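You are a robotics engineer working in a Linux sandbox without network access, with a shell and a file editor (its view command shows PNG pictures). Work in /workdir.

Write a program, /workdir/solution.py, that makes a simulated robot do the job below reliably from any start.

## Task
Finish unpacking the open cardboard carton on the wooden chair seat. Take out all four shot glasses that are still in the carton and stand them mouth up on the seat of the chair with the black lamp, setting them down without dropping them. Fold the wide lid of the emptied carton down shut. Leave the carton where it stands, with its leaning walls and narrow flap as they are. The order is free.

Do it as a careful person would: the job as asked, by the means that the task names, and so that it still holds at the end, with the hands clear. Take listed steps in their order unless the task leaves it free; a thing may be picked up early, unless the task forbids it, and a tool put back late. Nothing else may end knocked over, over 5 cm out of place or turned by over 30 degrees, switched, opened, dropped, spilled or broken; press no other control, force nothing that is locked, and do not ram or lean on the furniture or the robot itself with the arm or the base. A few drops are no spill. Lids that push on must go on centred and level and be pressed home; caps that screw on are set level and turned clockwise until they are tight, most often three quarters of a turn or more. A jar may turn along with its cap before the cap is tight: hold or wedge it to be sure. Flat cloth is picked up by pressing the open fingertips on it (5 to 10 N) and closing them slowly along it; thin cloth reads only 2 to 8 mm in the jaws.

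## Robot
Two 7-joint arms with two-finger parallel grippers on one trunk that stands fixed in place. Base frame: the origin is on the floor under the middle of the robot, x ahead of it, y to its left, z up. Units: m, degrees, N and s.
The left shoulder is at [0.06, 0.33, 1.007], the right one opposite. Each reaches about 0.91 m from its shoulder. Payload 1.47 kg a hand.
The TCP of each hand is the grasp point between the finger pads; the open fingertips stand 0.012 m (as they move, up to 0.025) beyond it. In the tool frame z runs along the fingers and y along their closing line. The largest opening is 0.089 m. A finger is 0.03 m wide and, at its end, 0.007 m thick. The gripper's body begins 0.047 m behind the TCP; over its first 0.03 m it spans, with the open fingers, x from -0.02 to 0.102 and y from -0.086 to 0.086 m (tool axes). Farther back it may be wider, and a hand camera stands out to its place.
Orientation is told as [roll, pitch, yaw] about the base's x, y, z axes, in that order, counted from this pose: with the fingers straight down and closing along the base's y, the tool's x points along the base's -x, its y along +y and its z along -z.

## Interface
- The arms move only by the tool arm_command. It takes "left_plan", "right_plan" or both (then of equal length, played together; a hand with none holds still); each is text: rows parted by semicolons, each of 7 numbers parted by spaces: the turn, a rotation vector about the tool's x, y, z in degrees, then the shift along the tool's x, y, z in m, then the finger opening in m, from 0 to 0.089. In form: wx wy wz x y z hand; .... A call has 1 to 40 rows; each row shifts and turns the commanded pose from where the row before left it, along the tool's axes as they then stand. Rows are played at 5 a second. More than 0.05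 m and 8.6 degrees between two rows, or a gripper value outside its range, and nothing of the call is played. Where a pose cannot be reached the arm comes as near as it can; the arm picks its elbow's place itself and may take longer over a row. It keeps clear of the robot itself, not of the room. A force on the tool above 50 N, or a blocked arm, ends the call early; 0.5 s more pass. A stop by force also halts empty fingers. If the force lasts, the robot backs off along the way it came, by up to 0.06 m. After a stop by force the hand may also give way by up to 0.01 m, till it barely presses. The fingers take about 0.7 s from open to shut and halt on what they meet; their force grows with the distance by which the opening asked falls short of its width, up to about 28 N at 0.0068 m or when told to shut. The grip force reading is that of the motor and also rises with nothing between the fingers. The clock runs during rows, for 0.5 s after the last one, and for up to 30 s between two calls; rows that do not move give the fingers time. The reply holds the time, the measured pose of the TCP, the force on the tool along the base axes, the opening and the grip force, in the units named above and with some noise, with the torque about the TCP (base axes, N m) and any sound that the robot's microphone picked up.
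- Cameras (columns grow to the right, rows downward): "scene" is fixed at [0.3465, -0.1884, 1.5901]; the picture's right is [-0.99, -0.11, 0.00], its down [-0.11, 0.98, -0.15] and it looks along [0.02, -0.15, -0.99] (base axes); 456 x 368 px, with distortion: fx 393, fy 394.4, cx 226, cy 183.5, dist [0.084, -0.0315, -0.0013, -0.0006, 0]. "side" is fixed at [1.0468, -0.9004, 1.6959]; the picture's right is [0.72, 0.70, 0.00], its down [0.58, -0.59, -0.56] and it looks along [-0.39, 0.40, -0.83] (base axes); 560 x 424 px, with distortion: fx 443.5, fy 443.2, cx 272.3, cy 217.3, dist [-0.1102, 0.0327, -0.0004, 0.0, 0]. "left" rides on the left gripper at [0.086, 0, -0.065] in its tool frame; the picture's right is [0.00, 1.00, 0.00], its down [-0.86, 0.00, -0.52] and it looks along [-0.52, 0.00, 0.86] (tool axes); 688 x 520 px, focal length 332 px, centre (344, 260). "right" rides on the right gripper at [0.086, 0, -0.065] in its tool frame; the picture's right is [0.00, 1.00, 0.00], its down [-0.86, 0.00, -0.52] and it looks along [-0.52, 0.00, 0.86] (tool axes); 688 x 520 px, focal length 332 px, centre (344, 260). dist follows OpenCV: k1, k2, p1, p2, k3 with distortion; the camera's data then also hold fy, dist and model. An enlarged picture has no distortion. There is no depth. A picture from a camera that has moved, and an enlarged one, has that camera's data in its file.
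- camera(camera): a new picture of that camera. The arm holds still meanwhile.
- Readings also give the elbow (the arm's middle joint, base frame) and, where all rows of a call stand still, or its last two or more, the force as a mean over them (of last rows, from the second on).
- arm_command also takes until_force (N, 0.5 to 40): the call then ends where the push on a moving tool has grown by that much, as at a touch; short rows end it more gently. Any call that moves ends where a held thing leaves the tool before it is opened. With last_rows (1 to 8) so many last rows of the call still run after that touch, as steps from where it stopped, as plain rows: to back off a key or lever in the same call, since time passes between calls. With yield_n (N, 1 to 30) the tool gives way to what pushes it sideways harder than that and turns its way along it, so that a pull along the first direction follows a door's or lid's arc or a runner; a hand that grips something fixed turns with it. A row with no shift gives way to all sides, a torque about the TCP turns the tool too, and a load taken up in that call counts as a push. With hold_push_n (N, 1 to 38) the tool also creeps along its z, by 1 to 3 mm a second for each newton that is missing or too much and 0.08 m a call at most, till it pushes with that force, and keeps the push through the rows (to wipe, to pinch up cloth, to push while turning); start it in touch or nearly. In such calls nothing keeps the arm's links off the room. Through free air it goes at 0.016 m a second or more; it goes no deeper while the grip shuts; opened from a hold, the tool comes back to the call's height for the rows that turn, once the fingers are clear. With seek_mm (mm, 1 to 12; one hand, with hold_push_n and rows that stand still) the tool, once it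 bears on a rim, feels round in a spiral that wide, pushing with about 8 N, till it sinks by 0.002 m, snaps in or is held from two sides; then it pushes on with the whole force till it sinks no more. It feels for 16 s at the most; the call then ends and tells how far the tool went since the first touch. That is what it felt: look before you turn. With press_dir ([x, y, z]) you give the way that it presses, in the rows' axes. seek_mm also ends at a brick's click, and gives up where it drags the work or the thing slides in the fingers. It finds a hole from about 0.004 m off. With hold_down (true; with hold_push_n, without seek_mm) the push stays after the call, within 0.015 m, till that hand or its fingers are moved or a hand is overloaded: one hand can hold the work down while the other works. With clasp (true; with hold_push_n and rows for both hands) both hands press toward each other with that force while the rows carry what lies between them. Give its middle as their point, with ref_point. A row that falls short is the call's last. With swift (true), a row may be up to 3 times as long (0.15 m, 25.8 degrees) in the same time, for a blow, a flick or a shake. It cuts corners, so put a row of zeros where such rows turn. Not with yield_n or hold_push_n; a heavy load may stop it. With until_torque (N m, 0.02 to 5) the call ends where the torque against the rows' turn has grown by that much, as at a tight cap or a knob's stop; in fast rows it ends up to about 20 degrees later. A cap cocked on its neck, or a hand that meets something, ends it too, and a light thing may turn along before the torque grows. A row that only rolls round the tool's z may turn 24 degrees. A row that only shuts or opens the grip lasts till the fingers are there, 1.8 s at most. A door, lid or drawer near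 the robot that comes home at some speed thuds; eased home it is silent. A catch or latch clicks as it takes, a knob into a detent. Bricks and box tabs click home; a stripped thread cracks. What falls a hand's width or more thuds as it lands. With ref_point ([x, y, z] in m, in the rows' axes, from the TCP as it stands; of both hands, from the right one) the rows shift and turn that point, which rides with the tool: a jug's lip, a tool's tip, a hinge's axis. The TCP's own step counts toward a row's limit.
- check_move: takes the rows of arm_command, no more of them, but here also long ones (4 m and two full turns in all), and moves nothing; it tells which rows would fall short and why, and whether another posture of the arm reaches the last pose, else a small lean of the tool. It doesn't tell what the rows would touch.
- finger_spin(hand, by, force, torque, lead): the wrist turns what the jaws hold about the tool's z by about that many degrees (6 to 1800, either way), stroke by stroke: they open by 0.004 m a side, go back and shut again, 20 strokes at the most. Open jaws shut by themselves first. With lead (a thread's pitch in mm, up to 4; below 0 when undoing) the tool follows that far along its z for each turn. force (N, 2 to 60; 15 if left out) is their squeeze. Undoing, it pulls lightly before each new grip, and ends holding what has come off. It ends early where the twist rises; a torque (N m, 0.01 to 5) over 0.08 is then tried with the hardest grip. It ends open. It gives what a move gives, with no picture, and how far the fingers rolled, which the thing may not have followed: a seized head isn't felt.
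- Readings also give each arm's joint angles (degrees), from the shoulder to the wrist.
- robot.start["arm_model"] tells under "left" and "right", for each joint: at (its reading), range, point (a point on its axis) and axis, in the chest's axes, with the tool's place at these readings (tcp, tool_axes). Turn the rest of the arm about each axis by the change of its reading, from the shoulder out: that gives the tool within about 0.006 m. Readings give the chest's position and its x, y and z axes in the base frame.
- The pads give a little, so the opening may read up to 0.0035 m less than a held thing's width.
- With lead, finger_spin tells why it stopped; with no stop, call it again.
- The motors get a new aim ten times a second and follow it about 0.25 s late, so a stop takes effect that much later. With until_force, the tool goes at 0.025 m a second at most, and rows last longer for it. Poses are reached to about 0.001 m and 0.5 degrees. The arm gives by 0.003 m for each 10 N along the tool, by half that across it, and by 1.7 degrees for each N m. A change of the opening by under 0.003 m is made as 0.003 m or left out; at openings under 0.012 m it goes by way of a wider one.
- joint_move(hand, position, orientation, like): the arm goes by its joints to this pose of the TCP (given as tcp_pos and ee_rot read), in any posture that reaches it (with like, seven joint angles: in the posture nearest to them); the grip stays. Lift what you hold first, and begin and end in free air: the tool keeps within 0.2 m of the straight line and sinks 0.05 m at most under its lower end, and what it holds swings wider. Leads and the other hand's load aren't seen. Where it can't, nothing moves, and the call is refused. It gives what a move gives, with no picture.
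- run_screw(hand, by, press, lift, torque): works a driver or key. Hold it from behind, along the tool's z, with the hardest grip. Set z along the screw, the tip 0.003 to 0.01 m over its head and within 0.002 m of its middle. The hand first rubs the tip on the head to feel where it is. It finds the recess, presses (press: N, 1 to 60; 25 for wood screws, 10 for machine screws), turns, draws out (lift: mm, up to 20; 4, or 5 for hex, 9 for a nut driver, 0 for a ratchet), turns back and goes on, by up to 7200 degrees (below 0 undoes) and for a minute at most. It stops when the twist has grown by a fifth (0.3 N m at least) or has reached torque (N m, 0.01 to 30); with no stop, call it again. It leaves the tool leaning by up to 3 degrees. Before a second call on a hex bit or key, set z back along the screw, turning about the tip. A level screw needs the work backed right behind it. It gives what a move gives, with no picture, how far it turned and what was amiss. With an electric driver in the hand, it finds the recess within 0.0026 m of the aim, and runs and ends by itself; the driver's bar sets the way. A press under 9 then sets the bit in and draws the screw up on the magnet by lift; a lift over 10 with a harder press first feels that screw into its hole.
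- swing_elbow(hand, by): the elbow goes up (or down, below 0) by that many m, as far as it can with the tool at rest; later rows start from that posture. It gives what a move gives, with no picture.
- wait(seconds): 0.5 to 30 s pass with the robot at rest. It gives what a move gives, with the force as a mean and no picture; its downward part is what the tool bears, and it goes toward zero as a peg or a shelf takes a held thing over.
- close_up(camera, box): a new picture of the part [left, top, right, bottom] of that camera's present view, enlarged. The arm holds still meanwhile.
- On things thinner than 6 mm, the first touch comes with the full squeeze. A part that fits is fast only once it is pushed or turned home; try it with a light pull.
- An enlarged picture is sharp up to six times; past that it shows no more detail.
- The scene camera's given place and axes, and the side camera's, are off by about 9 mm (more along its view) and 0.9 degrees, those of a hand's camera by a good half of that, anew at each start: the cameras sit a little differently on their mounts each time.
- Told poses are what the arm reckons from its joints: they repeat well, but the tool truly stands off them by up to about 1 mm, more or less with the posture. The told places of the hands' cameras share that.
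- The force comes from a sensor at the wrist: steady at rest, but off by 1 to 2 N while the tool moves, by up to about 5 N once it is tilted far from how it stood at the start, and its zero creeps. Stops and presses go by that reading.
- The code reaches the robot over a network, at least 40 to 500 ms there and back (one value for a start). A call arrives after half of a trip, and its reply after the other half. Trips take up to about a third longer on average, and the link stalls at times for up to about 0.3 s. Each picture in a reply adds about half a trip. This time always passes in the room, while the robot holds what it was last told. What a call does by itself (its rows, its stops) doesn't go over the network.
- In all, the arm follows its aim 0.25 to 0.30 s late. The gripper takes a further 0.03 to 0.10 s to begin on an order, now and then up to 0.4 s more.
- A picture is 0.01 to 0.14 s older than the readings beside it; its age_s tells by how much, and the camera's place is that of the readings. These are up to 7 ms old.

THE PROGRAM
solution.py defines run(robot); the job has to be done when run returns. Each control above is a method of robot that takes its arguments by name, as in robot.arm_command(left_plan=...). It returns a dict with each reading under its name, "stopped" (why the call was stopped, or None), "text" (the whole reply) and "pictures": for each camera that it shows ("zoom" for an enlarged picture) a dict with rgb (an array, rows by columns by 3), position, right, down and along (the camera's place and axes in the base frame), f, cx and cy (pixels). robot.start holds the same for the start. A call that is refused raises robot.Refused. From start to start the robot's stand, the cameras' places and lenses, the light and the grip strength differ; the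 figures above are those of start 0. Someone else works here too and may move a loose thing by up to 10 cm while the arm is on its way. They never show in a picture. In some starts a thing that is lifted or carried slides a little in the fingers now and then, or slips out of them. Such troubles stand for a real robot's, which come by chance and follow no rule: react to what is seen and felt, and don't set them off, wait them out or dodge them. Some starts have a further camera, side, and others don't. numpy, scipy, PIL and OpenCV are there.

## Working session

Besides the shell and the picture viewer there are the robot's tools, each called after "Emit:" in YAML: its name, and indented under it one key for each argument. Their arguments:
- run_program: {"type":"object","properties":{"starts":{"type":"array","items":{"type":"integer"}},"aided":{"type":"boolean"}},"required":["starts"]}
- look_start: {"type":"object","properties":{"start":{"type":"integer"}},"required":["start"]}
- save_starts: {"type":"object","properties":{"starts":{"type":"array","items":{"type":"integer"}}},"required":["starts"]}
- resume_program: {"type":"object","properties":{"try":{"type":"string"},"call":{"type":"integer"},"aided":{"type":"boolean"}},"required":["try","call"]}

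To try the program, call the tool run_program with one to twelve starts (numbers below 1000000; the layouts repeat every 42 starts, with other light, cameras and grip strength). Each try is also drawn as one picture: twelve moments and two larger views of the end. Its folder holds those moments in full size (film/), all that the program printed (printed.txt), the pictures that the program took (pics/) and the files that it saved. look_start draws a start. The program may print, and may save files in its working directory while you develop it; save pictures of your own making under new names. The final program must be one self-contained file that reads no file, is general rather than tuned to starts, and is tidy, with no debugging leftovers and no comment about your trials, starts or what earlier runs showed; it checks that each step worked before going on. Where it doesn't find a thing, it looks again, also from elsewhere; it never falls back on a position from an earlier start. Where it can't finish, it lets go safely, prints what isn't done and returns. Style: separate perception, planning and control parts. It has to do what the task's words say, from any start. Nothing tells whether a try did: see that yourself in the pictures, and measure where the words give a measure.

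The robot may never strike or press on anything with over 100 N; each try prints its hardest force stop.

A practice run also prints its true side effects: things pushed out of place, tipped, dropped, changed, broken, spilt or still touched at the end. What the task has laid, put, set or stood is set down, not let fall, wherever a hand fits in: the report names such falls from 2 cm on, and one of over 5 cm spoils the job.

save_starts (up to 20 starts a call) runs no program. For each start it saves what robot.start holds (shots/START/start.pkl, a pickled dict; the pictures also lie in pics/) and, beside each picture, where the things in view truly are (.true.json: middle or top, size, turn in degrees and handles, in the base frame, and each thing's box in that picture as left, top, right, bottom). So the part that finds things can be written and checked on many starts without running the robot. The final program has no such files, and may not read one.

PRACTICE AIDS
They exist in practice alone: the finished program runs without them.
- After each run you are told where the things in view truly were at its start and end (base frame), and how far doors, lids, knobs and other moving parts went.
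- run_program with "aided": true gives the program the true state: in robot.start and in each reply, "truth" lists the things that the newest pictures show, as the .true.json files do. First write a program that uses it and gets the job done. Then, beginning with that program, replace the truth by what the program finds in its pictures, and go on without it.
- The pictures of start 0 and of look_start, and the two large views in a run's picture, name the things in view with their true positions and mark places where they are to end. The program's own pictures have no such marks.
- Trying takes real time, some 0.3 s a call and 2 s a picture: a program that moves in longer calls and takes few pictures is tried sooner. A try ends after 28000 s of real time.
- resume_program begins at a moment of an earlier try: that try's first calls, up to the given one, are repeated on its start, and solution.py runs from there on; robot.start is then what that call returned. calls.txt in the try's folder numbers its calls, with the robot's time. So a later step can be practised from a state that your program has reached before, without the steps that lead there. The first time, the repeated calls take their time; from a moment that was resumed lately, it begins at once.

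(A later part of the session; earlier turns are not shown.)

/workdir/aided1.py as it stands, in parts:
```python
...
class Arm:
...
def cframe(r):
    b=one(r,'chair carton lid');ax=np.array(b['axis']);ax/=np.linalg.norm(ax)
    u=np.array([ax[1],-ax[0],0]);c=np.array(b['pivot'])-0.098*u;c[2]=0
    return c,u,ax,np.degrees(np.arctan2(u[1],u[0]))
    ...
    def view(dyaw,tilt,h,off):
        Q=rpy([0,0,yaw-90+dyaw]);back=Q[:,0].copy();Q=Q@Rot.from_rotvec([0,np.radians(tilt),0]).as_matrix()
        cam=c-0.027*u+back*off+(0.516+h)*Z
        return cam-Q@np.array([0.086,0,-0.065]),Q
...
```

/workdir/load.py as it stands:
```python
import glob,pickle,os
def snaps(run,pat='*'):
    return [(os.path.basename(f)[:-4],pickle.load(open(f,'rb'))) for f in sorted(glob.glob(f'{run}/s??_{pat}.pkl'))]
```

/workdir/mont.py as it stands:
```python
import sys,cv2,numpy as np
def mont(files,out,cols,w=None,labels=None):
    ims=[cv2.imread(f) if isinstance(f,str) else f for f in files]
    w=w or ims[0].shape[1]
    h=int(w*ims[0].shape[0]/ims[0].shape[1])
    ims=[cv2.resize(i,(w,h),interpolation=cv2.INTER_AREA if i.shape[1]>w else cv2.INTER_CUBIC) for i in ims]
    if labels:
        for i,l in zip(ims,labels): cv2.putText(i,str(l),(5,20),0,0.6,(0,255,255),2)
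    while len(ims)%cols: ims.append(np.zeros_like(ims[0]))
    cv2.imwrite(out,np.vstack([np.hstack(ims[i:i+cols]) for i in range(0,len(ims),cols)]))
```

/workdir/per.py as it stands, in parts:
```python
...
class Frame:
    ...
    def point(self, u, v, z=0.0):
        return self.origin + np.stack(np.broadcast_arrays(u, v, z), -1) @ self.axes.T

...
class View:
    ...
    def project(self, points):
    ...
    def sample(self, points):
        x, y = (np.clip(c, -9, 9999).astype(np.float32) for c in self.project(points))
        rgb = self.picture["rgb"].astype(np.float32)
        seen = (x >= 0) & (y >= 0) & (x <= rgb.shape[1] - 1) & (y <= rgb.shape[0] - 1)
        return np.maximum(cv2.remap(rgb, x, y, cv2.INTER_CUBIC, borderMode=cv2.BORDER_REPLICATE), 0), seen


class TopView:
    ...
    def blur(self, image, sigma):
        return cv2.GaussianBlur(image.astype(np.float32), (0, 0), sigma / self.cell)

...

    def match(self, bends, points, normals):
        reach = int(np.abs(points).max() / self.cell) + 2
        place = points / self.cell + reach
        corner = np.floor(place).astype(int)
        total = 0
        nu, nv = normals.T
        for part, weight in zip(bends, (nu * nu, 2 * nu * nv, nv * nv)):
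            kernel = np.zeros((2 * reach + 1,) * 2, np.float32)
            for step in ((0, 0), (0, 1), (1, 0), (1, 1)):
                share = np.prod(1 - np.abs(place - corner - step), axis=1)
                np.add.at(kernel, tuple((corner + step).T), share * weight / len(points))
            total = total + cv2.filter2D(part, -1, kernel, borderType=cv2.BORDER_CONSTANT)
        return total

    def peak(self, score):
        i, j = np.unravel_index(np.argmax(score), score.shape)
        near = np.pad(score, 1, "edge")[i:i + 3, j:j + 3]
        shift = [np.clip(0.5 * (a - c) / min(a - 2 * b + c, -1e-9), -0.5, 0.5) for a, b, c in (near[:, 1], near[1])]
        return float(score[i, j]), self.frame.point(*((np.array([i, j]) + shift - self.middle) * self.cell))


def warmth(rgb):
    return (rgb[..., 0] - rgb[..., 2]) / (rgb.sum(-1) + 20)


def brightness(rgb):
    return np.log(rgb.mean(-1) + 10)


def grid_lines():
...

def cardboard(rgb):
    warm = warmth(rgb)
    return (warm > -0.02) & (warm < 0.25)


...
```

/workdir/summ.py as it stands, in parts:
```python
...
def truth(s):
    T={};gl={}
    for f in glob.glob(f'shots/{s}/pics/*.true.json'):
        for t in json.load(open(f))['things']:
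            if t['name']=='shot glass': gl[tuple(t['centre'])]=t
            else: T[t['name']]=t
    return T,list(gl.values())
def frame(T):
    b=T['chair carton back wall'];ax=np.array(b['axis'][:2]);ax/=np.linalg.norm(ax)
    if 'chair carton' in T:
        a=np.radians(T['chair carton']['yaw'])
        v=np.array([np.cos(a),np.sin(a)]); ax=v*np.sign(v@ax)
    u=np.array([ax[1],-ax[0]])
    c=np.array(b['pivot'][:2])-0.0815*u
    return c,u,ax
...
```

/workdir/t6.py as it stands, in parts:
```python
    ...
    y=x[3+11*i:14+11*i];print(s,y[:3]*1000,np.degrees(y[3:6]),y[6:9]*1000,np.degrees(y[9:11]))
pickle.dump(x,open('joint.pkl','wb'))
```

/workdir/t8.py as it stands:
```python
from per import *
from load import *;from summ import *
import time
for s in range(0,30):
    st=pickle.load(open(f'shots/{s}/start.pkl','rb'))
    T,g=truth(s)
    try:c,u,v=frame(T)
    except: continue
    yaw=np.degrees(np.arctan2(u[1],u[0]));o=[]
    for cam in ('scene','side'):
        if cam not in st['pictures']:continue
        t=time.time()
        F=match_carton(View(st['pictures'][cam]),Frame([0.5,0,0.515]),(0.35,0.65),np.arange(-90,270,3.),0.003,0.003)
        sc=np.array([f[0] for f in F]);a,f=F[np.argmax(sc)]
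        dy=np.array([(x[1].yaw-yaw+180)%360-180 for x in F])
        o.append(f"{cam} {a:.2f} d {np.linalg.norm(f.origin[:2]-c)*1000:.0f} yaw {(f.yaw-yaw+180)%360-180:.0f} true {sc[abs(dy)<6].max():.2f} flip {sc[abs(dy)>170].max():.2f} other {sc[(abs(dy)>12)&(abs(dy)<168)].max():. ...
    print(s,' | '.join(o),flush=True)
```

```bash
cd /workdir && cat > t9.py <<'EOF'
from per import *
from load import *;from summ import *
np.set_printoptions(suppress=True,precision=2,linewidth=200)
R={}
for s in range(0,30):
    st=pickle.load(open(f'shots/{s}/start.pkl','rb'))
    T,g=truth(s)
    try:c,u,v=frame(T)
    except: continue
    F=Frame([*c,0.515],np.degrees(np.arctan2(u[1],u[0])))
    for cam in ('scene','side'):
        if cam not in st['pictures']:continue
        for name,(a,b,z) in dict(flap=(-0.12,0,0),cell=(-0.03,0,0),wood=(0.1,-0.2,-.065),wood2=(0.2,0.05,-.065),lamp=(0.265,-0.4,-0.04),floor=(-0.16,-0.25,0)).items():
            t=TopView(View(st['pictures'][cam]),Frame(F.point(a,b,z),F.yaw),(0.02,0.06),0.003)
            if t.seen.all(): R.setdefault(name,[]).append((np.median(warmth(t.rgb)),np.median(t.rgb.mean(-1)),np.median((t.rgb[...,0]-t.rgb[...,1])/(t.rgb.sum(-1)+20))))
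for k,v in R.items(): print(k,[np.percentile(np.array(v)[:,i],(0,5,25,50,75,95,100)) for i in range(3)])
EOF
python t9.py
```

```text
flap [array([-0.03,  0.03,  0.05,  0.06,  0.07,  0.09,  0.12]), array([ 50.82,  64.62,  90.09, 113.34, 126.35, 164.91, 184.14]), array([-0.02, -0.01,  0.  ,  0.01,  0.02,  0.03,  0.04])]
cell [array([0.03, 0.04, 0.08, 0.11, 0.15, 0.17, 0.18]), array([32.69, 34.06, 45.79, 54.43, 77.02, 87.17, 95.43]), array([-0.01, -0.  ,  0.02,  0.03,  0.05,  0.06,  0.08])]
wood [array([0.12, 0.27, 0.41, 0.49, 0.53, 0.56, 0.56]), array([ 39.4 ,  49.88,  67.78,  86.27,  98.22, 120.95, 176.81]), array([0.09, 0.18, 0.24, 0.28, 0.29, 0.31, 0.32])]
wood2 [array([0.03, 0.07, 0.31, 0.38, 0.44, 0.48, 0.55]), array([ 31.13,  50.79,  59.54,  71.6 ,  89.76, 130.02, 138.34]), array([-0.  ,  0.01,  0.15,  0.2 ,  0.22,  0.28,  0.35])]
lamp [array([-0.06, -0.05, -0.03, -0.02, -0.01,  0.02,  0.42]), array([ 18.99,  48.33,  59.42,  67.43,  81.78, 112.44, 132.52]), array([-0.04, -0.03, -0.02, -0.01, -0.01,  0.01,  0.26])]
floor [array([-0.09, -0.07, -0.05, -0.03,  0.01,  0.4 ,  0.46]), array([ 10.23,  15.3 ,  39.82,  51.78,  73.63, 159.15, 250.13]), array([-0.05, -0.04, -0.03, -0.02,  0.01,  0.23,  0.3 ])]
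```

```bash
cd /workdir && python - <<'EOF'
s=open('per.py').read()
a=s.index("    def match(self");b=s.index("    def peak(")
s=s[:a]+'''    def gather(self, image, points, weights=1.0):
        reach = int(np.abs(points).max() / self.cell) + 2
        place = points / self.cell + reach
        corner = np.floor(place).astype(int)
        kernel = np.zeros((2 * reach + 1,) * 2, np.float32)
        for step in ((0, 0), (0, 1), (1, 0), (1, 1)):
            share = np.prod(1 - np.abs(place - corner - step), axis=1)
            np.add.at(kernel, tuple((corner + step).T), share * weights / len(points))
        return cv2.filter2D(image.astype(np.float32), -1, kernel, borderType=cv2.BORDER_CONSTANT)

    def match(self, bends, points, normals):
        nu, nv = normals.T
        return sum(self.gather(part, points, weights) for part, weights in zip(bends, (nu * nu, 2 * nu * nv, nv * nv)))

'''+s[b:]
s=s[:s.index("def cardboard")]+'''def wood(rgb):
    return np.clip(((rgb[..., 0] - rgb[..., 1]) / (rgb.sum(-1) + 20) - 0.08) / 0.07, 0, 1)


def cardboard(rgb):
    return (1 - wood(rgb)) * np.clip((warmth(rgb) + 0.02) / 0.05, 0, 1)


def patch(u0, u1, v0, v1):
    return np.mgrid[u0:u1:0.005, v0:v1:0.005].reshape(2, -1).T


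def match_carton(view, around, half, turns, cell, sigma):
    top = TopView(view, around, np.add(half, 0.2), cell)
    colours = top.blur(top.rgb, 0.003)
    card, seat = cardboard(colours) * top.seen, wood(colours) * top.seen
    bends = [-part * (1 - seat) for part in top.bends(brightness(top.rgb), sigma, 0.03)]
    inside = (np.abs(top.u) <= np.broadcast_to(half, 2)[0]) & (np.abs(top.v) <= np.broadcast_to(half, 2)[1])
    points, normals = grid_lines()
    body = patch(-0.16, 0.08, -0.095, 0.1)
    surround = np.vstack([patch(-0.04, 0.2, -0.15, -0.12), patch(-0.04, 0.2, 0.125, 0.155), patch(0.15, 0.2, -0.12, 0.125)])
    found = []
    for turn in turns:
        axes = Frame(np.zeros(3), turn).axes[:2, :2].T
        total = top.match(bends, points @ axes, normals @ axes) + 0.5 * top.gather(card, body @ axes) + 0.5 * top.gather(seat, surround @ axes)
        score, centre = top.peak(np.where(inside, total, -1))
        found.append((score, Frame(centre, around.yaw + turn)))
    return found
'''
open('per.py','w').write(s)
EOF
sed -i 's/np.arange(-90,270,3.)/np.arange(-90,270,4.)/' t8.py; time python t8.py
```

```text
0 scene 1.53 d 1 yaw -1 true 1.53 flip 1.03 other 1.12 t 2.9 | side 1.25 d 12 yaw 3 true 1.25 flip 0.88 other 0.96 t 2.9
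1 scene 1.43 d 7 yaw 2 true 1.43 flip 0.97 other 1.06 t 2.9 | side 1.52 d 6 yaw -2 true 1.52 flip 0.94 other 1.19 t 2.9
2 scene 1.33 d 32 yaw 2 true 1.33 flip 0.81 other 1.12 t 3.2 | side 1.55 d 4 yaw 2 true 1.55 flip 1.14 other 1.18 t 3.2
3 scene 1.48 d 13 yaw -1 true 1.48 flip 0.94 other 1.08 t 3.2 | side 1.28 d 19 yaw -1 true 1.28 flip 1.07 other 1.07 t 3.2
4 scene 1.52 d 6 yaw 2 true 1.52 flip 1.08 other 1.20 t 3.1 | side 1.45 d 9 yaw -2 true 1.45 flip 0.92 other 1.06 t 3.2
5 scene 1.48 d 7 yaw 2 true 1.48 flip 1.02 other 1.14 t 3.1 | side 1.42 d 3 yaw 2 true 1.42 flip 0.94 other 1.03 t 3.1
6 scene 1.66 d 13 yaw -1 true 1.66 flip 1.11 other 1.12 t 3.0 | side 1.40 d 13 yaw -1 true 1.40 flip 1.11 other 1.20 t 3.1
7 scene 1.35 d 22 yaw -2 true 1.35 flip 0.88 other 1.09 t 3.2 | side 1.62 d 3 yaw -2 true 1.62 flip 1.18 other 1.09 t 3.2
8 scene 1.54 d 21 yaw -2 true 1.54 flip 1.07 other 1.12 t 3.2 | side 1.44 d 67 yaw 178 true 1.39 flip 1.44 other 1.16 t 3.1
9 scene 1.50 d 12 yaw -1 true 1.50 flip 0.98 other 1.05 t 2.9 | side 1.57 d 0 yaw -1 true 1.57 flip 0.92 other 1.08 t 3.0
10 scene 1.49 d 6 yaw 2 true 1.49 flip 1.01 other 1.32 t 2.8 | side 1.35 d 7 yaw -2 true 1.35 flip 0.95 other 1.02 t 2.8
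11 scene 1.40 d 7 yaw -2 true 1.40 flip 1.01 other 1.06 t 2.8 | side 1.31 d 7 yaw 2 true 1.31 flip 1.24 other 1.13 t 2.8
12 scene 1.48 d 14 yaw -1 true 1.48 flip 0.95 other 1.06 t 2.9 | side 1.19 d 27 yaw -1 true 1.19 flip 0.78 other 0.98 t 2.8
13 scene 1.33 d 18 yaw -2 true 1.33 flip 0.90 other 1.00 t 2.8 | side 1.44 d 4 yaw 2 true 1.44 flip 0.95 other 1.09 t 2.8
14 scene 1.39 d 21 yaw -2 true 1.39 flip 0.91 other 1.12 t 2.8 | side 1.14 d 41 yaw -2 true 1.14 flip 0.74 other 0.94 t 2.8
15 scene 1.54 d 10 yaw -1 true 1.54 flip 0.95 other 1.08 t 2.9 | side 1.26 d 6 yaw -1 true 1.26 flip 1.12 other 1.20 t 2.8
16 scene 1.56 d 20 yaw 2 true 1.56 flip 1.05 other 1.15 t 2.8 | side 1.32 d 13 yaw -2 true 1.32 flip 1.30 other 1.28 t 3.0
17 scene 1.52 d 20 yaw -2 true 1.52 flip 1.07 other 1.10 t 2.9 | side 1.29 d 6 yaw 2 true 1.29 flip 0.83 other 1.00 t 2.9
18 scene 1.45 d 26 yaw -1 true 1.45 flip 1.04 other 1.13 t 3.0 | side 1.30 d 4 yaw -1 true 1.30 flip 0.91 other 0.91 t 2.9
19 scene 1.47 d 31 yaw -2 true 1.47 flip 0.98 other 1.16 t 2.8 | side 1.52 d 13 yaw 2 true 1.52 flip 1.01 other 1.13 t 2.9
20 scene 1.17 d 10 yaw -2 true 1.17 flip 0.85 other 1.01 t 2.9 | side 1.32 d 40 yaw 178 true 1.29 flip 1.32 other 1.21 t 3.0
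21 scene 1.38 d 22 yaw -2 true 1.38 flip 0.98 other 1.17 t 3.0 | side 1.41 d 6 yaw 2 true 1.41 flip 0.90 other 1.02 t 3.1
22 scene 1.44 d 16 yaw 2 true 1.44 flip 1.04 other 1.15 t 3.2 | side 1.42 d 44 yaw 178 true 1.33 flip 1.42 other 1.12 t 3.2
23 scene 1.47 d 8 yaw -2 true 1.47 flip 1.03 other 1.11 t 3.1 | side 1.53 d 4 yaw 2 true 1.53 flip 1.11 other 1.17 t 3.1
24 scene 1.50 d 18 yaw -2 true 1.50 flip 1.05 other 1.12 t 3.1 | side 1.43 d 11 yaw 2 true 1.43 flip 0.89 other 1.03 t 3.2
25 scene 1.52 d 20 yaw -2 true 1.52 flip 1.01 other 1.13 t 2.8 | side 1.55 d 6 yaw -2 true 1.55 flip 0.97 other 1.10 t 2.8
26 scene 1.53 d 27 yaw -2 true 1.53 flip 1.10 other 1.18 t 2.8 | side 1.35 d 59 yaw -178 true 1.28 flip 1.35 other 1.13 t 3.1
27 scene 1.56 d 2 yaw -2 true 1.56 flip 1.02 other 1.12 t 3.1 | side 1.36 d 7 yaw 2 true 1.36 flip 0.96 other 1.10 t 3.1
29 scene 1.44 d 13 yaw -2 true 1.44 flip 0.99 other 1.10 t 3.0 | side 1.41 d 9 yaw -2 true 1.41 flip 1.27 other 1.17 t 2.8
real	2m53.080s
user	2m52.965s
sys	0m0.340s
```

```bash
cd /workdir && cat > common.py <<'EOF'
from per import *
from load import *
from mont import *
np.set_printoptions(suppress=True,precision=2,linewidth=200)
X=pickle.load(open('joint.pkl','rb'));KEYS=(0,2,3,4,5,6,7,8)
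def mount(s): i=KEYS.index(s);return X[3+11*i:9+11*i]
def tframe(d):
    b=[t for t in d['truth'] if t['name']=='chair carton lid'][0];ax=np.array(b['axis']);ax/=np.linalg.norm(ax)
    u=np.array([ax[1],-ax[0],0]);c=np.array(b['pivot'])-0.098*u;c[2]=0.516
    return Frame(c,np.degrees(np.arctan2(u[1],u[0])))
EOF
cat > t10.py <<'EOF'
from common import *
acc={}
for s in KEYS:
    S=snaps(f'runs/010_start{s}');F=tframe(S[1][1])
    for k in (4,24):
        t=TopView(View(S[k][1],mount(s)),F,0.125,0.0003);acc.setdefault(k,[]).append(t.rgb/t.rgb.mean())
ims=[]
for k in acc:
    im=np.clip(np.mean(acc[k],0)*90,0,255).astype('u1')[...,::-1].copy()
    P,_=grid_lines()
    for p in P[::2]: cv2.circle(im,tuple(int(x) for x in (p[::-1]/0.0003+t.middle)),1,(0,0,255),-1)
    ims.append(im)
mont(ims,'view/a.png',2)
print([t for t in S[1][1]['truth'] if 'carton' in t['name']])
EOF
python t10.py
```

```text
[{'name': 'chair carton lid', 'centre': [0.501, 0.112, 0.581], 'handles': [[0.498, 0.109, 0.641]], 'moves': 'turns', 'axis': [-0.69, 0.72, 0.0], 'pivot': [0.504, 0.115, 0.518], 'now': 72.0, 'shut_open': [0.0, 100.0]}, {'name': 'chair carton slotted tuck', 'centre': [0.314, -0.067, 0.537], 'moves': 'turns', 'axis': [-0.69, 0.72, 0.0], 'pivot': [0.31, -0.071, 0.529], 'now': 0.0, 'shut_open': [0.0, 80.0]}, {'name': 'chair carton top flap', 'centre': [0.325, -0.056, 0.514], 'handles': [[0.311, -0.07, 0.528]], 'moves': 'turns', 'axis': [0.69, -0.72, 0.0], 'pivot': [0.341, -0.041, 0.499], 'now': 100.0, 'shut_open': [0.0, 100.0]}, {'name': 'chair carton', 'centre': [0.433, 0.048, 0.483], 'size': [0.208, 0.164, 0.066], 'yaw': -46.0, 'tilt': 0, 'foot_top_z': [0.45, 0.515]}, {'name': 'chair carton front wall', 'centre': [0.358, -0.025, 0.475], 'handles': [[0.343, -0.039, 0.496]], 'moves': 'turns',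 'axis': [0.69, -0.72, 0.0], 'pivot': [0.375, -0.009, 0.452], 'now': 45.0, 'shut_open': [0.0, 90.0]}, {'name': 'chair carton back wall', 'centre': [0.498, 0.11, 0.485], 'handles': [[0.503, 0.115, 0.514]], 'moves': 'turns', 'axis': [-0.69, 0.72, 0.0], 'pivot': [0.492, 0.104, 0.452], 'now': 14.0, 'shut_open': [0.0, 90.0]}]
```

View /workdir/view/a.png

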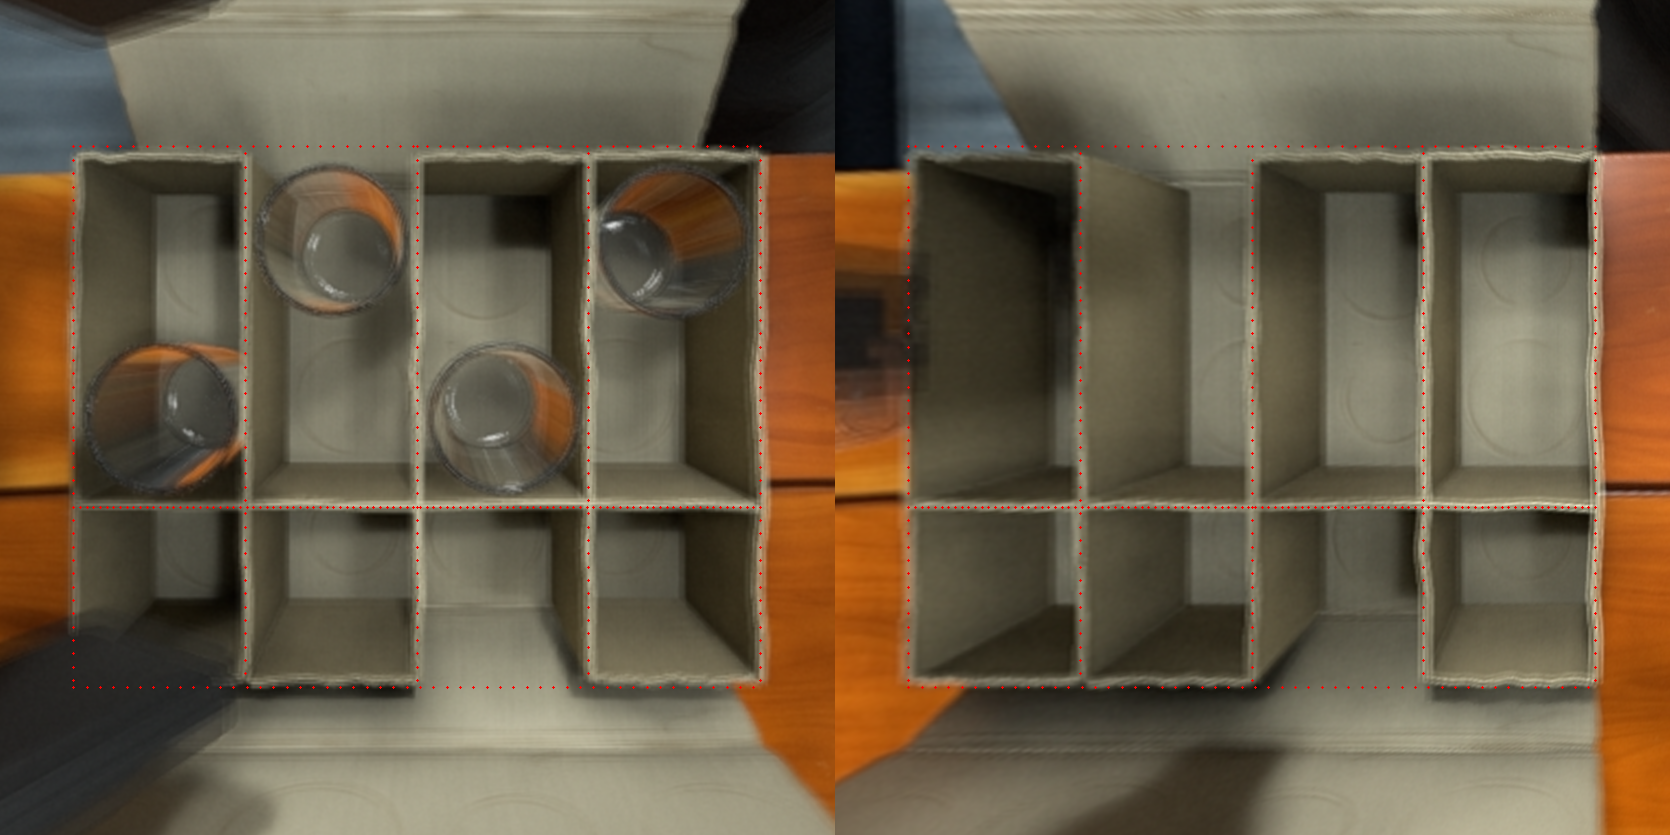

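```bash
cd /workdir && sed -i 's/HALF_WIDTH, FRONT, CROSS, BACK = .*/HALF_WIDTH, FRONT, CROSS, BACK = 0.1028, -0.078, 0.0265, 0.0795/' per.py && cat > t11.py <<'EOF'
from common import *
ims=[]
for s in (0,2,4,7):
    S=snaps(f'runs/010_start{s}');F=tframe(S[1][1]);G=Frame(F.point(0.12,-0.2,-0.066),F.yaw)
    T=[TopView(View(S[k][1],mount(s)),G,(0.3,0.4),0.002) for k in (1,6,25)]
    for t in T: ims.append(np.clip(t.rgb*t.seen[...,None],0,255).astype('u1')[...,::-1].copy())
    ims.append(cv2.cvtColor((np.max([wood(t.rgb)*t.seen for t in T[:2]],0)*255).astype('u1'),cv2.COLOR_GRAY2BGR))
mont(ims,'view/a.png',4,w=460)
EOF
python t11.py; python summ.py 0 27 | grep -v '^ ' | cut -c1-140
```

```text
0 True L [0.5238, -0.1047, 0.8808] [0.0, 0.0, 0.0] R [0.3834, -0.4621, 0.8313] [0.0, 0.0, 0.0]
1 True L [0.5801, 0.2723, 0.8383] [0.0, 0.0, 0.0] R [0.3459, -0.1829, 0.8633] [-0.1, -0.1, 0.2]
2 True L [0.5927, 0.2436, 0.8804] [0.0, 0.0, 0.0] R [0.5024, -0.1427, 0.8437] [0.0, 0.0, 0.0]
3 True L [0.5281, -0.0772, 0.8806] [0.0, 0.1, 0.0] R [0.4048, -0.4727, 0.7807] [0.1, 0.0, -0.1]
4 True L [0.5785, 0.2755, 0.8613] [0.0, 0.0, 0.0] R [0.503, -0.2484, 0.8084] [0.0, 0.0, 0.1]
5 True L [0.5958, 0.2623, 0.8807] [0.0, 0.0, 0.0] R [0.6066, -0.1547, 0.7957] [0.0, 0.0, 0.1]
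6 True L [0.5884, -0.015, 0.8075] [0.0, 0.0, -0.1] R [0.4384, -0.4801, 0.8372] [0.1, 0.0, 0.0]
7 True L [0.5045, 0.2115, 0.7713] [0.1, -0.1, -0.1] R [0.5345, -0.2661, 0.785] [0.2, 0.0, -0.2]
8 True L [0.5888, 0.2535, 0.8212] [0.0, 0.0, 0.1] R [0.5614, -0.1938, 0.8516] [0.0, 0.0, 0.1]
9 True L [0.5299, -0.0642, 0.8808] [0.1, 0.1, 0.0] R [0.3504, -0.3876, 0.7855] [0.0, 0.0, 0.0]
10 True L [0.5906, 0.2445, 0.832] [0.0, 0.0, 0.0] R [0.3418, -0.1904, 0.8108] [-0.1, 0.1, 0.0]
11 True L [0.5971, 0.2322, 0.8279] [0.0, 0.0, 0.0] R [0.368, -0.135, 0.8532] [0.0, 0.0, 0.0]
12 True L [0.525, -0.0976, 0.8809] [0.0, 0.0, -0.1] R [0.3935, -0.4853, 0.8313] [0.1, 0.0, -0.1]
13 True L [0.6056, 0.2093, 0.8751] [0.0, 0.0, 0.0] R [0.3719, -0.1234, 0.8451] [0.0, 0.0, 0.0]
14 True L [0.3401, 0.1938, 0.8706] [0.0, 0.0, 0.1] R [0.3718, -0.1232, 0.8737] [0.0, 0.0, 0.1]
15 True L [0.5305, -0.0615, 0.8808] [0.0, 0.0, 0.0] R [0.3923, -0.4796, 0.7783] [0.0, 0.0, -0.1]
16 True L [0.3547, 0.1677, 0.8012] [0.0, -0.1, 0.2] R [0.5235, -0.2782, 0.7893] [0.0, 0.0, 0.1]
17 True L [0.5763, 0.2482, 0.873] [0.0, 0.0, 0.1] R [0.4754, -0.1887, 0.7924] [0.0, -0.1, 0.1]
18 True L [0.5211, -0.0213, 0.8395] [0.0, 0.1, 0.0] R [0.3799, -0.4839, 0.8034] [0.0, 0.0, -0.1]
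19 True L [0.5688, 0.1702, 0.8357] [0.0, 0.0, 0.0] R [0.4704, -0.2515, 0.7764] [0.0, 0.0, -0.1]
20 True L [0.5856, 0.2411, 0.8796] [0.0, 0.0, 0.0] R [0.5582, -0.1462, 0.8635] [-0.1, 0.0, -0.1]
21 True L [0.5683, 0.2368, 0.8761] [0.0, 0.0, 0.1] R [0.5774, -0.3176, 0.8804] [-0.1, 0.0, 0.0]
22 True L [0.5884, 0.2492, 0.8811] [0.0, 0.0, 0.1] R [0.6013, -0.2281, 0.7883] [0.0, 0.0, 0.0]
23 True L [0.6084, 0.2009, 0.8581] [0.0, 0.0, 0.0] R [0.4447, -0.2477, 0.7746] [0.0, 0.0, 0.0]
24 True L [0.5977, 0.2306, 0.8787] [0.0, -0.1, 0.0] R [0.6358, -0.1771, 0.8304] [0.0, 0.0, 0.1]
25 True L [0.5992, 0.2274, 0.8479] [-0.1, 0.0, 0.1] R [0.5638, -0.1918, 0.7981] [0.0, 0.0, 0.0]
26 True L [0.5523, 0.3212, 0.8764] [0.0, 0.0, 0.0] R [0.5667, -0.2189, 0.7854] [0.0, 0.0, 0.0]
```

View /workdir/view/a.png

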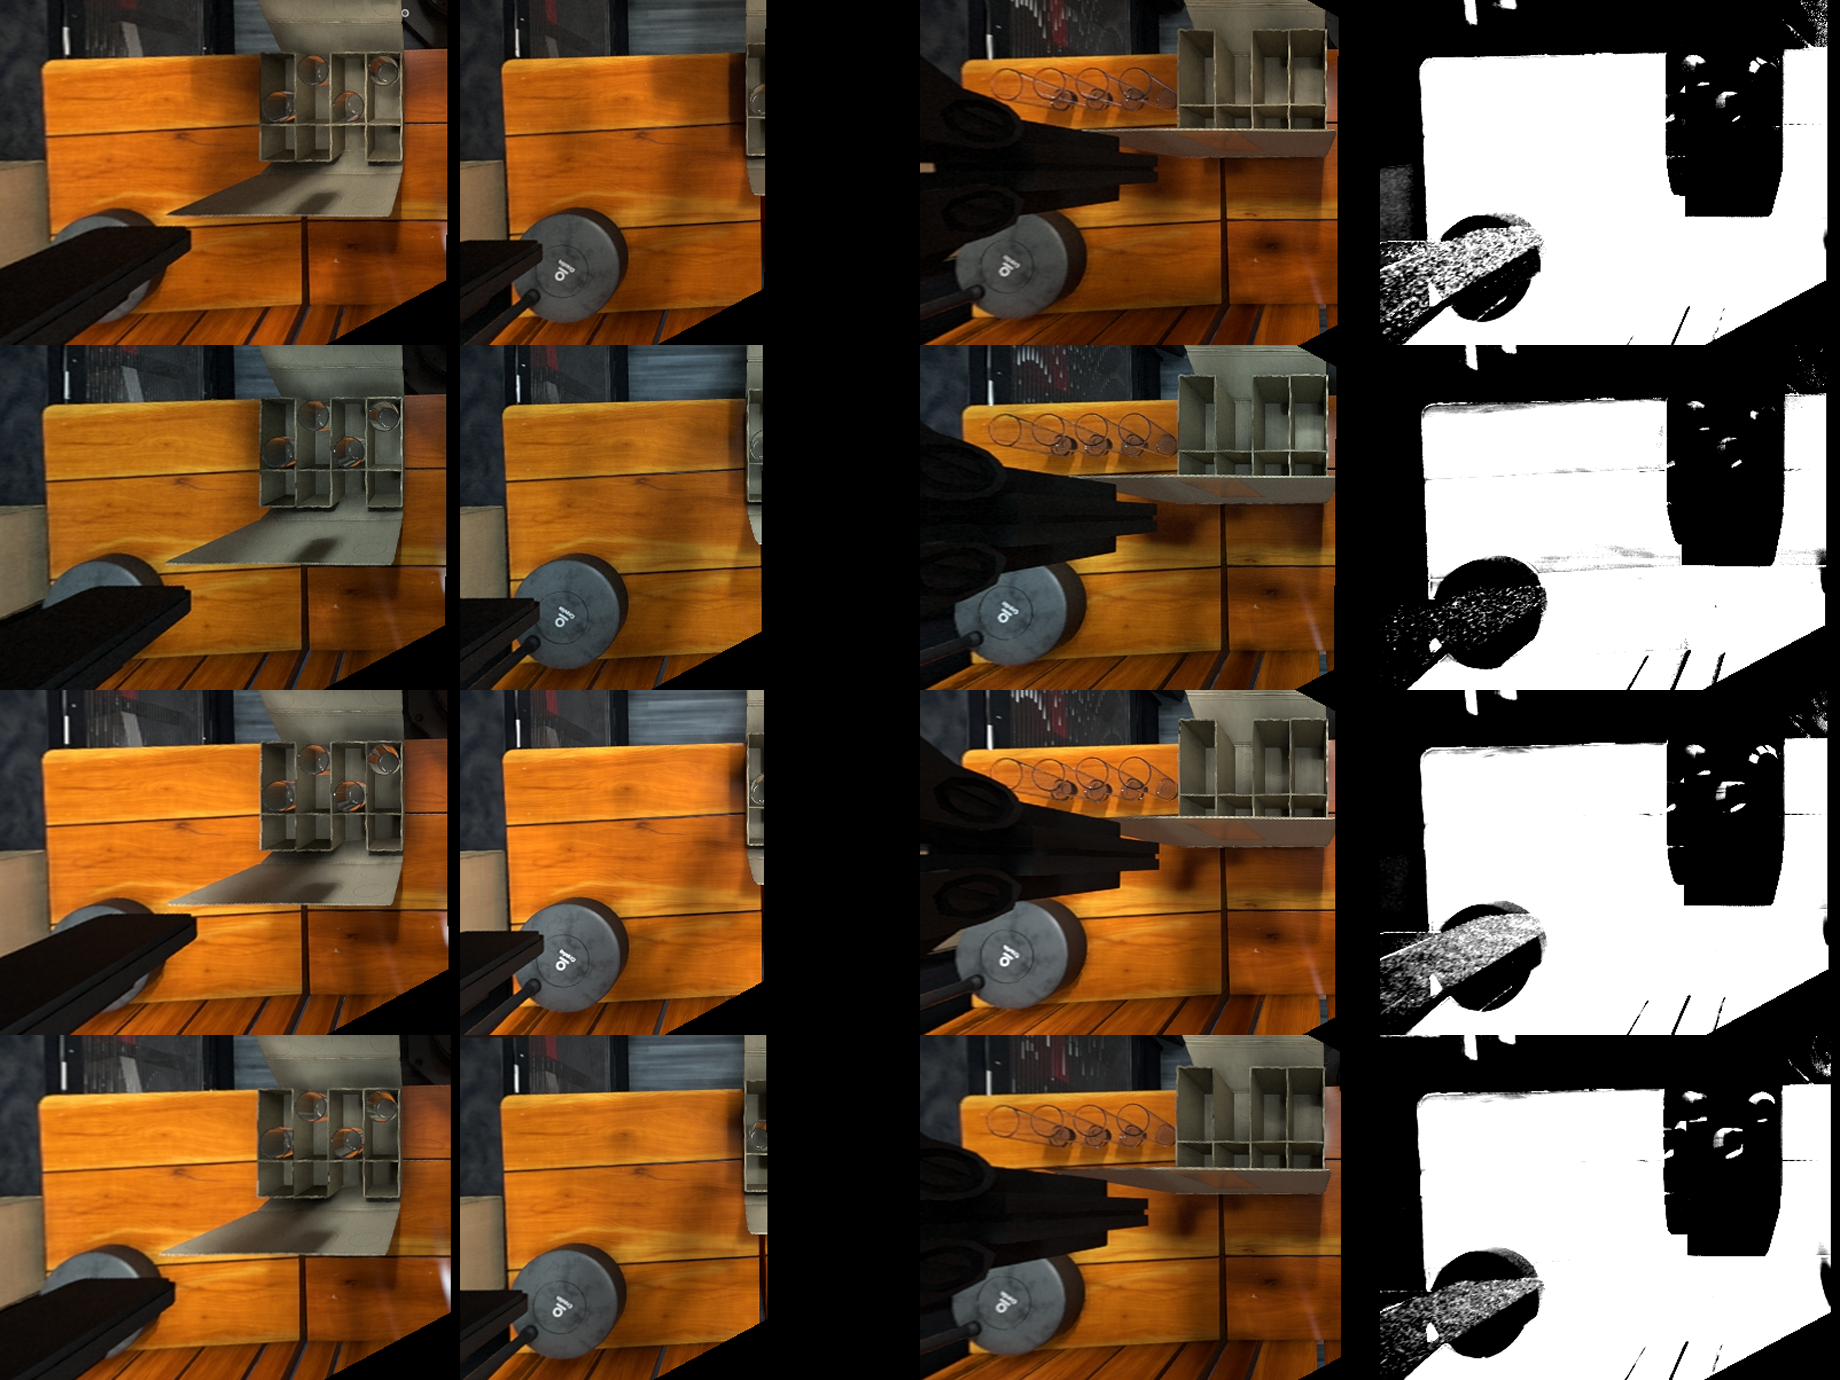

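```bash
cd /workdir && cat > t12.py <<'EOF'
from common import *
def lid_scores(view,carton,L=0.127,W=0.104,e=0.003,H=(0.098,0.002)):
    angles=np.arange(-5,125,0.5)
    t=np.radians(angles)[:,None]
    n=40;r=np.linspace(0.04,L-0.005,n//2);v=np.linspace(-W+0.005,W-0.005,n)
    def colours(g):
        R=np.r_[np.full(n,L+g),r,r];V=np.r_[v,np.full(n//2,W+g),np.full(n//2,-W-g)]
        return view.sample(carton.point(H[0]-R*np.cos(t),V,H[1]+R*np.sin(t)))
    (a,sa),(b,sb)=colours(-e),colours(e)
    d=np.abs(np.log(a+10)-np.log(b+10)).max(-1)
    return angles,(np.tanh(d/0.3)*cardboard(a)*(sa&sb)).mean(1),a,b
for s in KEYS:
    S=snaps(f'runs/010_start{s}');F=tframe(S[1][1]);o=[]
    for k in (1,4,5,24,26,27):
        A,sc,a,b=lid_scores(View(S[k][1],mount(s)),F)
        i=np.argmax(sc);j=np.argmax(np.where(abs(A-A[i])>7,sc,0))
        o.append(f'{k}: {A[i]:.1f} {sc[i]:.2f} ({A[j]:.0f} {sc[j]:.2f})')
    print(s,' | '.join(o),[t['now'] for t in S[27][1]['truth'] if t['name'] in('chair carton lid','chair carton back wall')])
ims=[]
for k,th in ((1,86),(5,86),(26,14),(27,14)):
    V=View(S[k][1],mount(s));im=cv2.resize(S[k][1]['rgb'][...,::-1],None,fx=1.4,fy=1.4)
    t=np.radians(th)
    for r in np.linspace(0,.127,6):
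        for v in np.linspace(-.104,.104,9):
            x,y=V.project(F.point(.098-r*np.cos(t),v,.002+r*np.sin(t)));cv2.circle(im,(int((x+.5)*1.4),int((y+.5)*1.4)),2,(0,0,255),-1)
    ims.append(im)
mont(ims,'view/a.png',2)
EOF
python t12.py
```

```text
0 1: 86.0 0.72 (-4 0.64) | 4: -2.0 0.68 (44 0.35) | 5: -3.0 0.66 (44 0.55) | 24: 86.5 0.66 (-4 0.61) | 26: 14.5 0.84 (-4 0.77) | 27: 13.5 0.99 (6 0.60) [-0.0, 13.8]
2 1: 86.5 0.93 (-2 0.64) | 4: 1.5 0.67 (41 0.33) | 5: -1.5 0.67 (42 0.55) | 24: 86.5 0.71 (-3 0.61) | 26: 14.5 0.86 (1 0.70) | 27: 14.0 0.88 (-2 0.49) [-0.0, 13.5]
3 1: 86.0 0.87 (-1 0.69) | 4: 0.0 0.70 (42 0.35) | 5: -0.5 0.73 (85 0.58) | 24: 86.0 0.76 (-3 0.63) | 26: 15.5 0.92 (-1 0.78) | 27: 15.5 0.99 (-4 0.65) [0.1, 13.8]
4 1: 86.0 0.89 (-2 0.61) | 4: -2.5 0.64 (42 0.34) | 5: -4.0 0.67 (43 0.56) | 24: 86.0 0.72 (-4 0.59) | 26: 14.5 0.90 (0 0.62) | 27: 14.0 0.98 (6 0.53) [0.3, 13.8]
5 1: 87.0 0.93 (-3 0.68) | 4: 0.5 0.72 (42 0.33) | 5: -3.5 0.73 (42 0.56) | 24: 86.5 0.71 (-4 0.64) | 26: 15.5 0.86 (-3 0.67) | 27: 15.0 0.95 (-0 0.60) [0.3, 13.9]
6 1: 86.5 0.96 (-2 0.70) | 4: -1.0 0.71 (43 0.32) | 5: -0.5 0.75 (44 0.54) | 24: 85.0 0.77 (2 0.63) | 26: 16.0 0.95 (-2 0.73) | 27: 16.0 1.00 (8 0.63) [0.1, 13.9]
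7 1: 86.5 0.93 (-2 0.69) | 4: -3.5 0.67 (4 0.33) | 5: -1.5 0.71 (42 0.55) | 24: 86.5 0.70 (-1 0.61) | 26: 16.0 0.82 (-0 0.61) | 27: 16.0 0.94 (4 0.52) [0.5, 13.9]
8 1: 86.5 0.79 (-5 0.65) | 4: -2.0 0.69 (43 0.35) | 5: -4.0 0.73 (86 0.72) | 24: 86.5 0.85 (-5 0.65) | 26: 14.0 0.94 (-4 0.70) | 27: 14.5 0.97 (-0 0.57) [0.1, 13.8]
```

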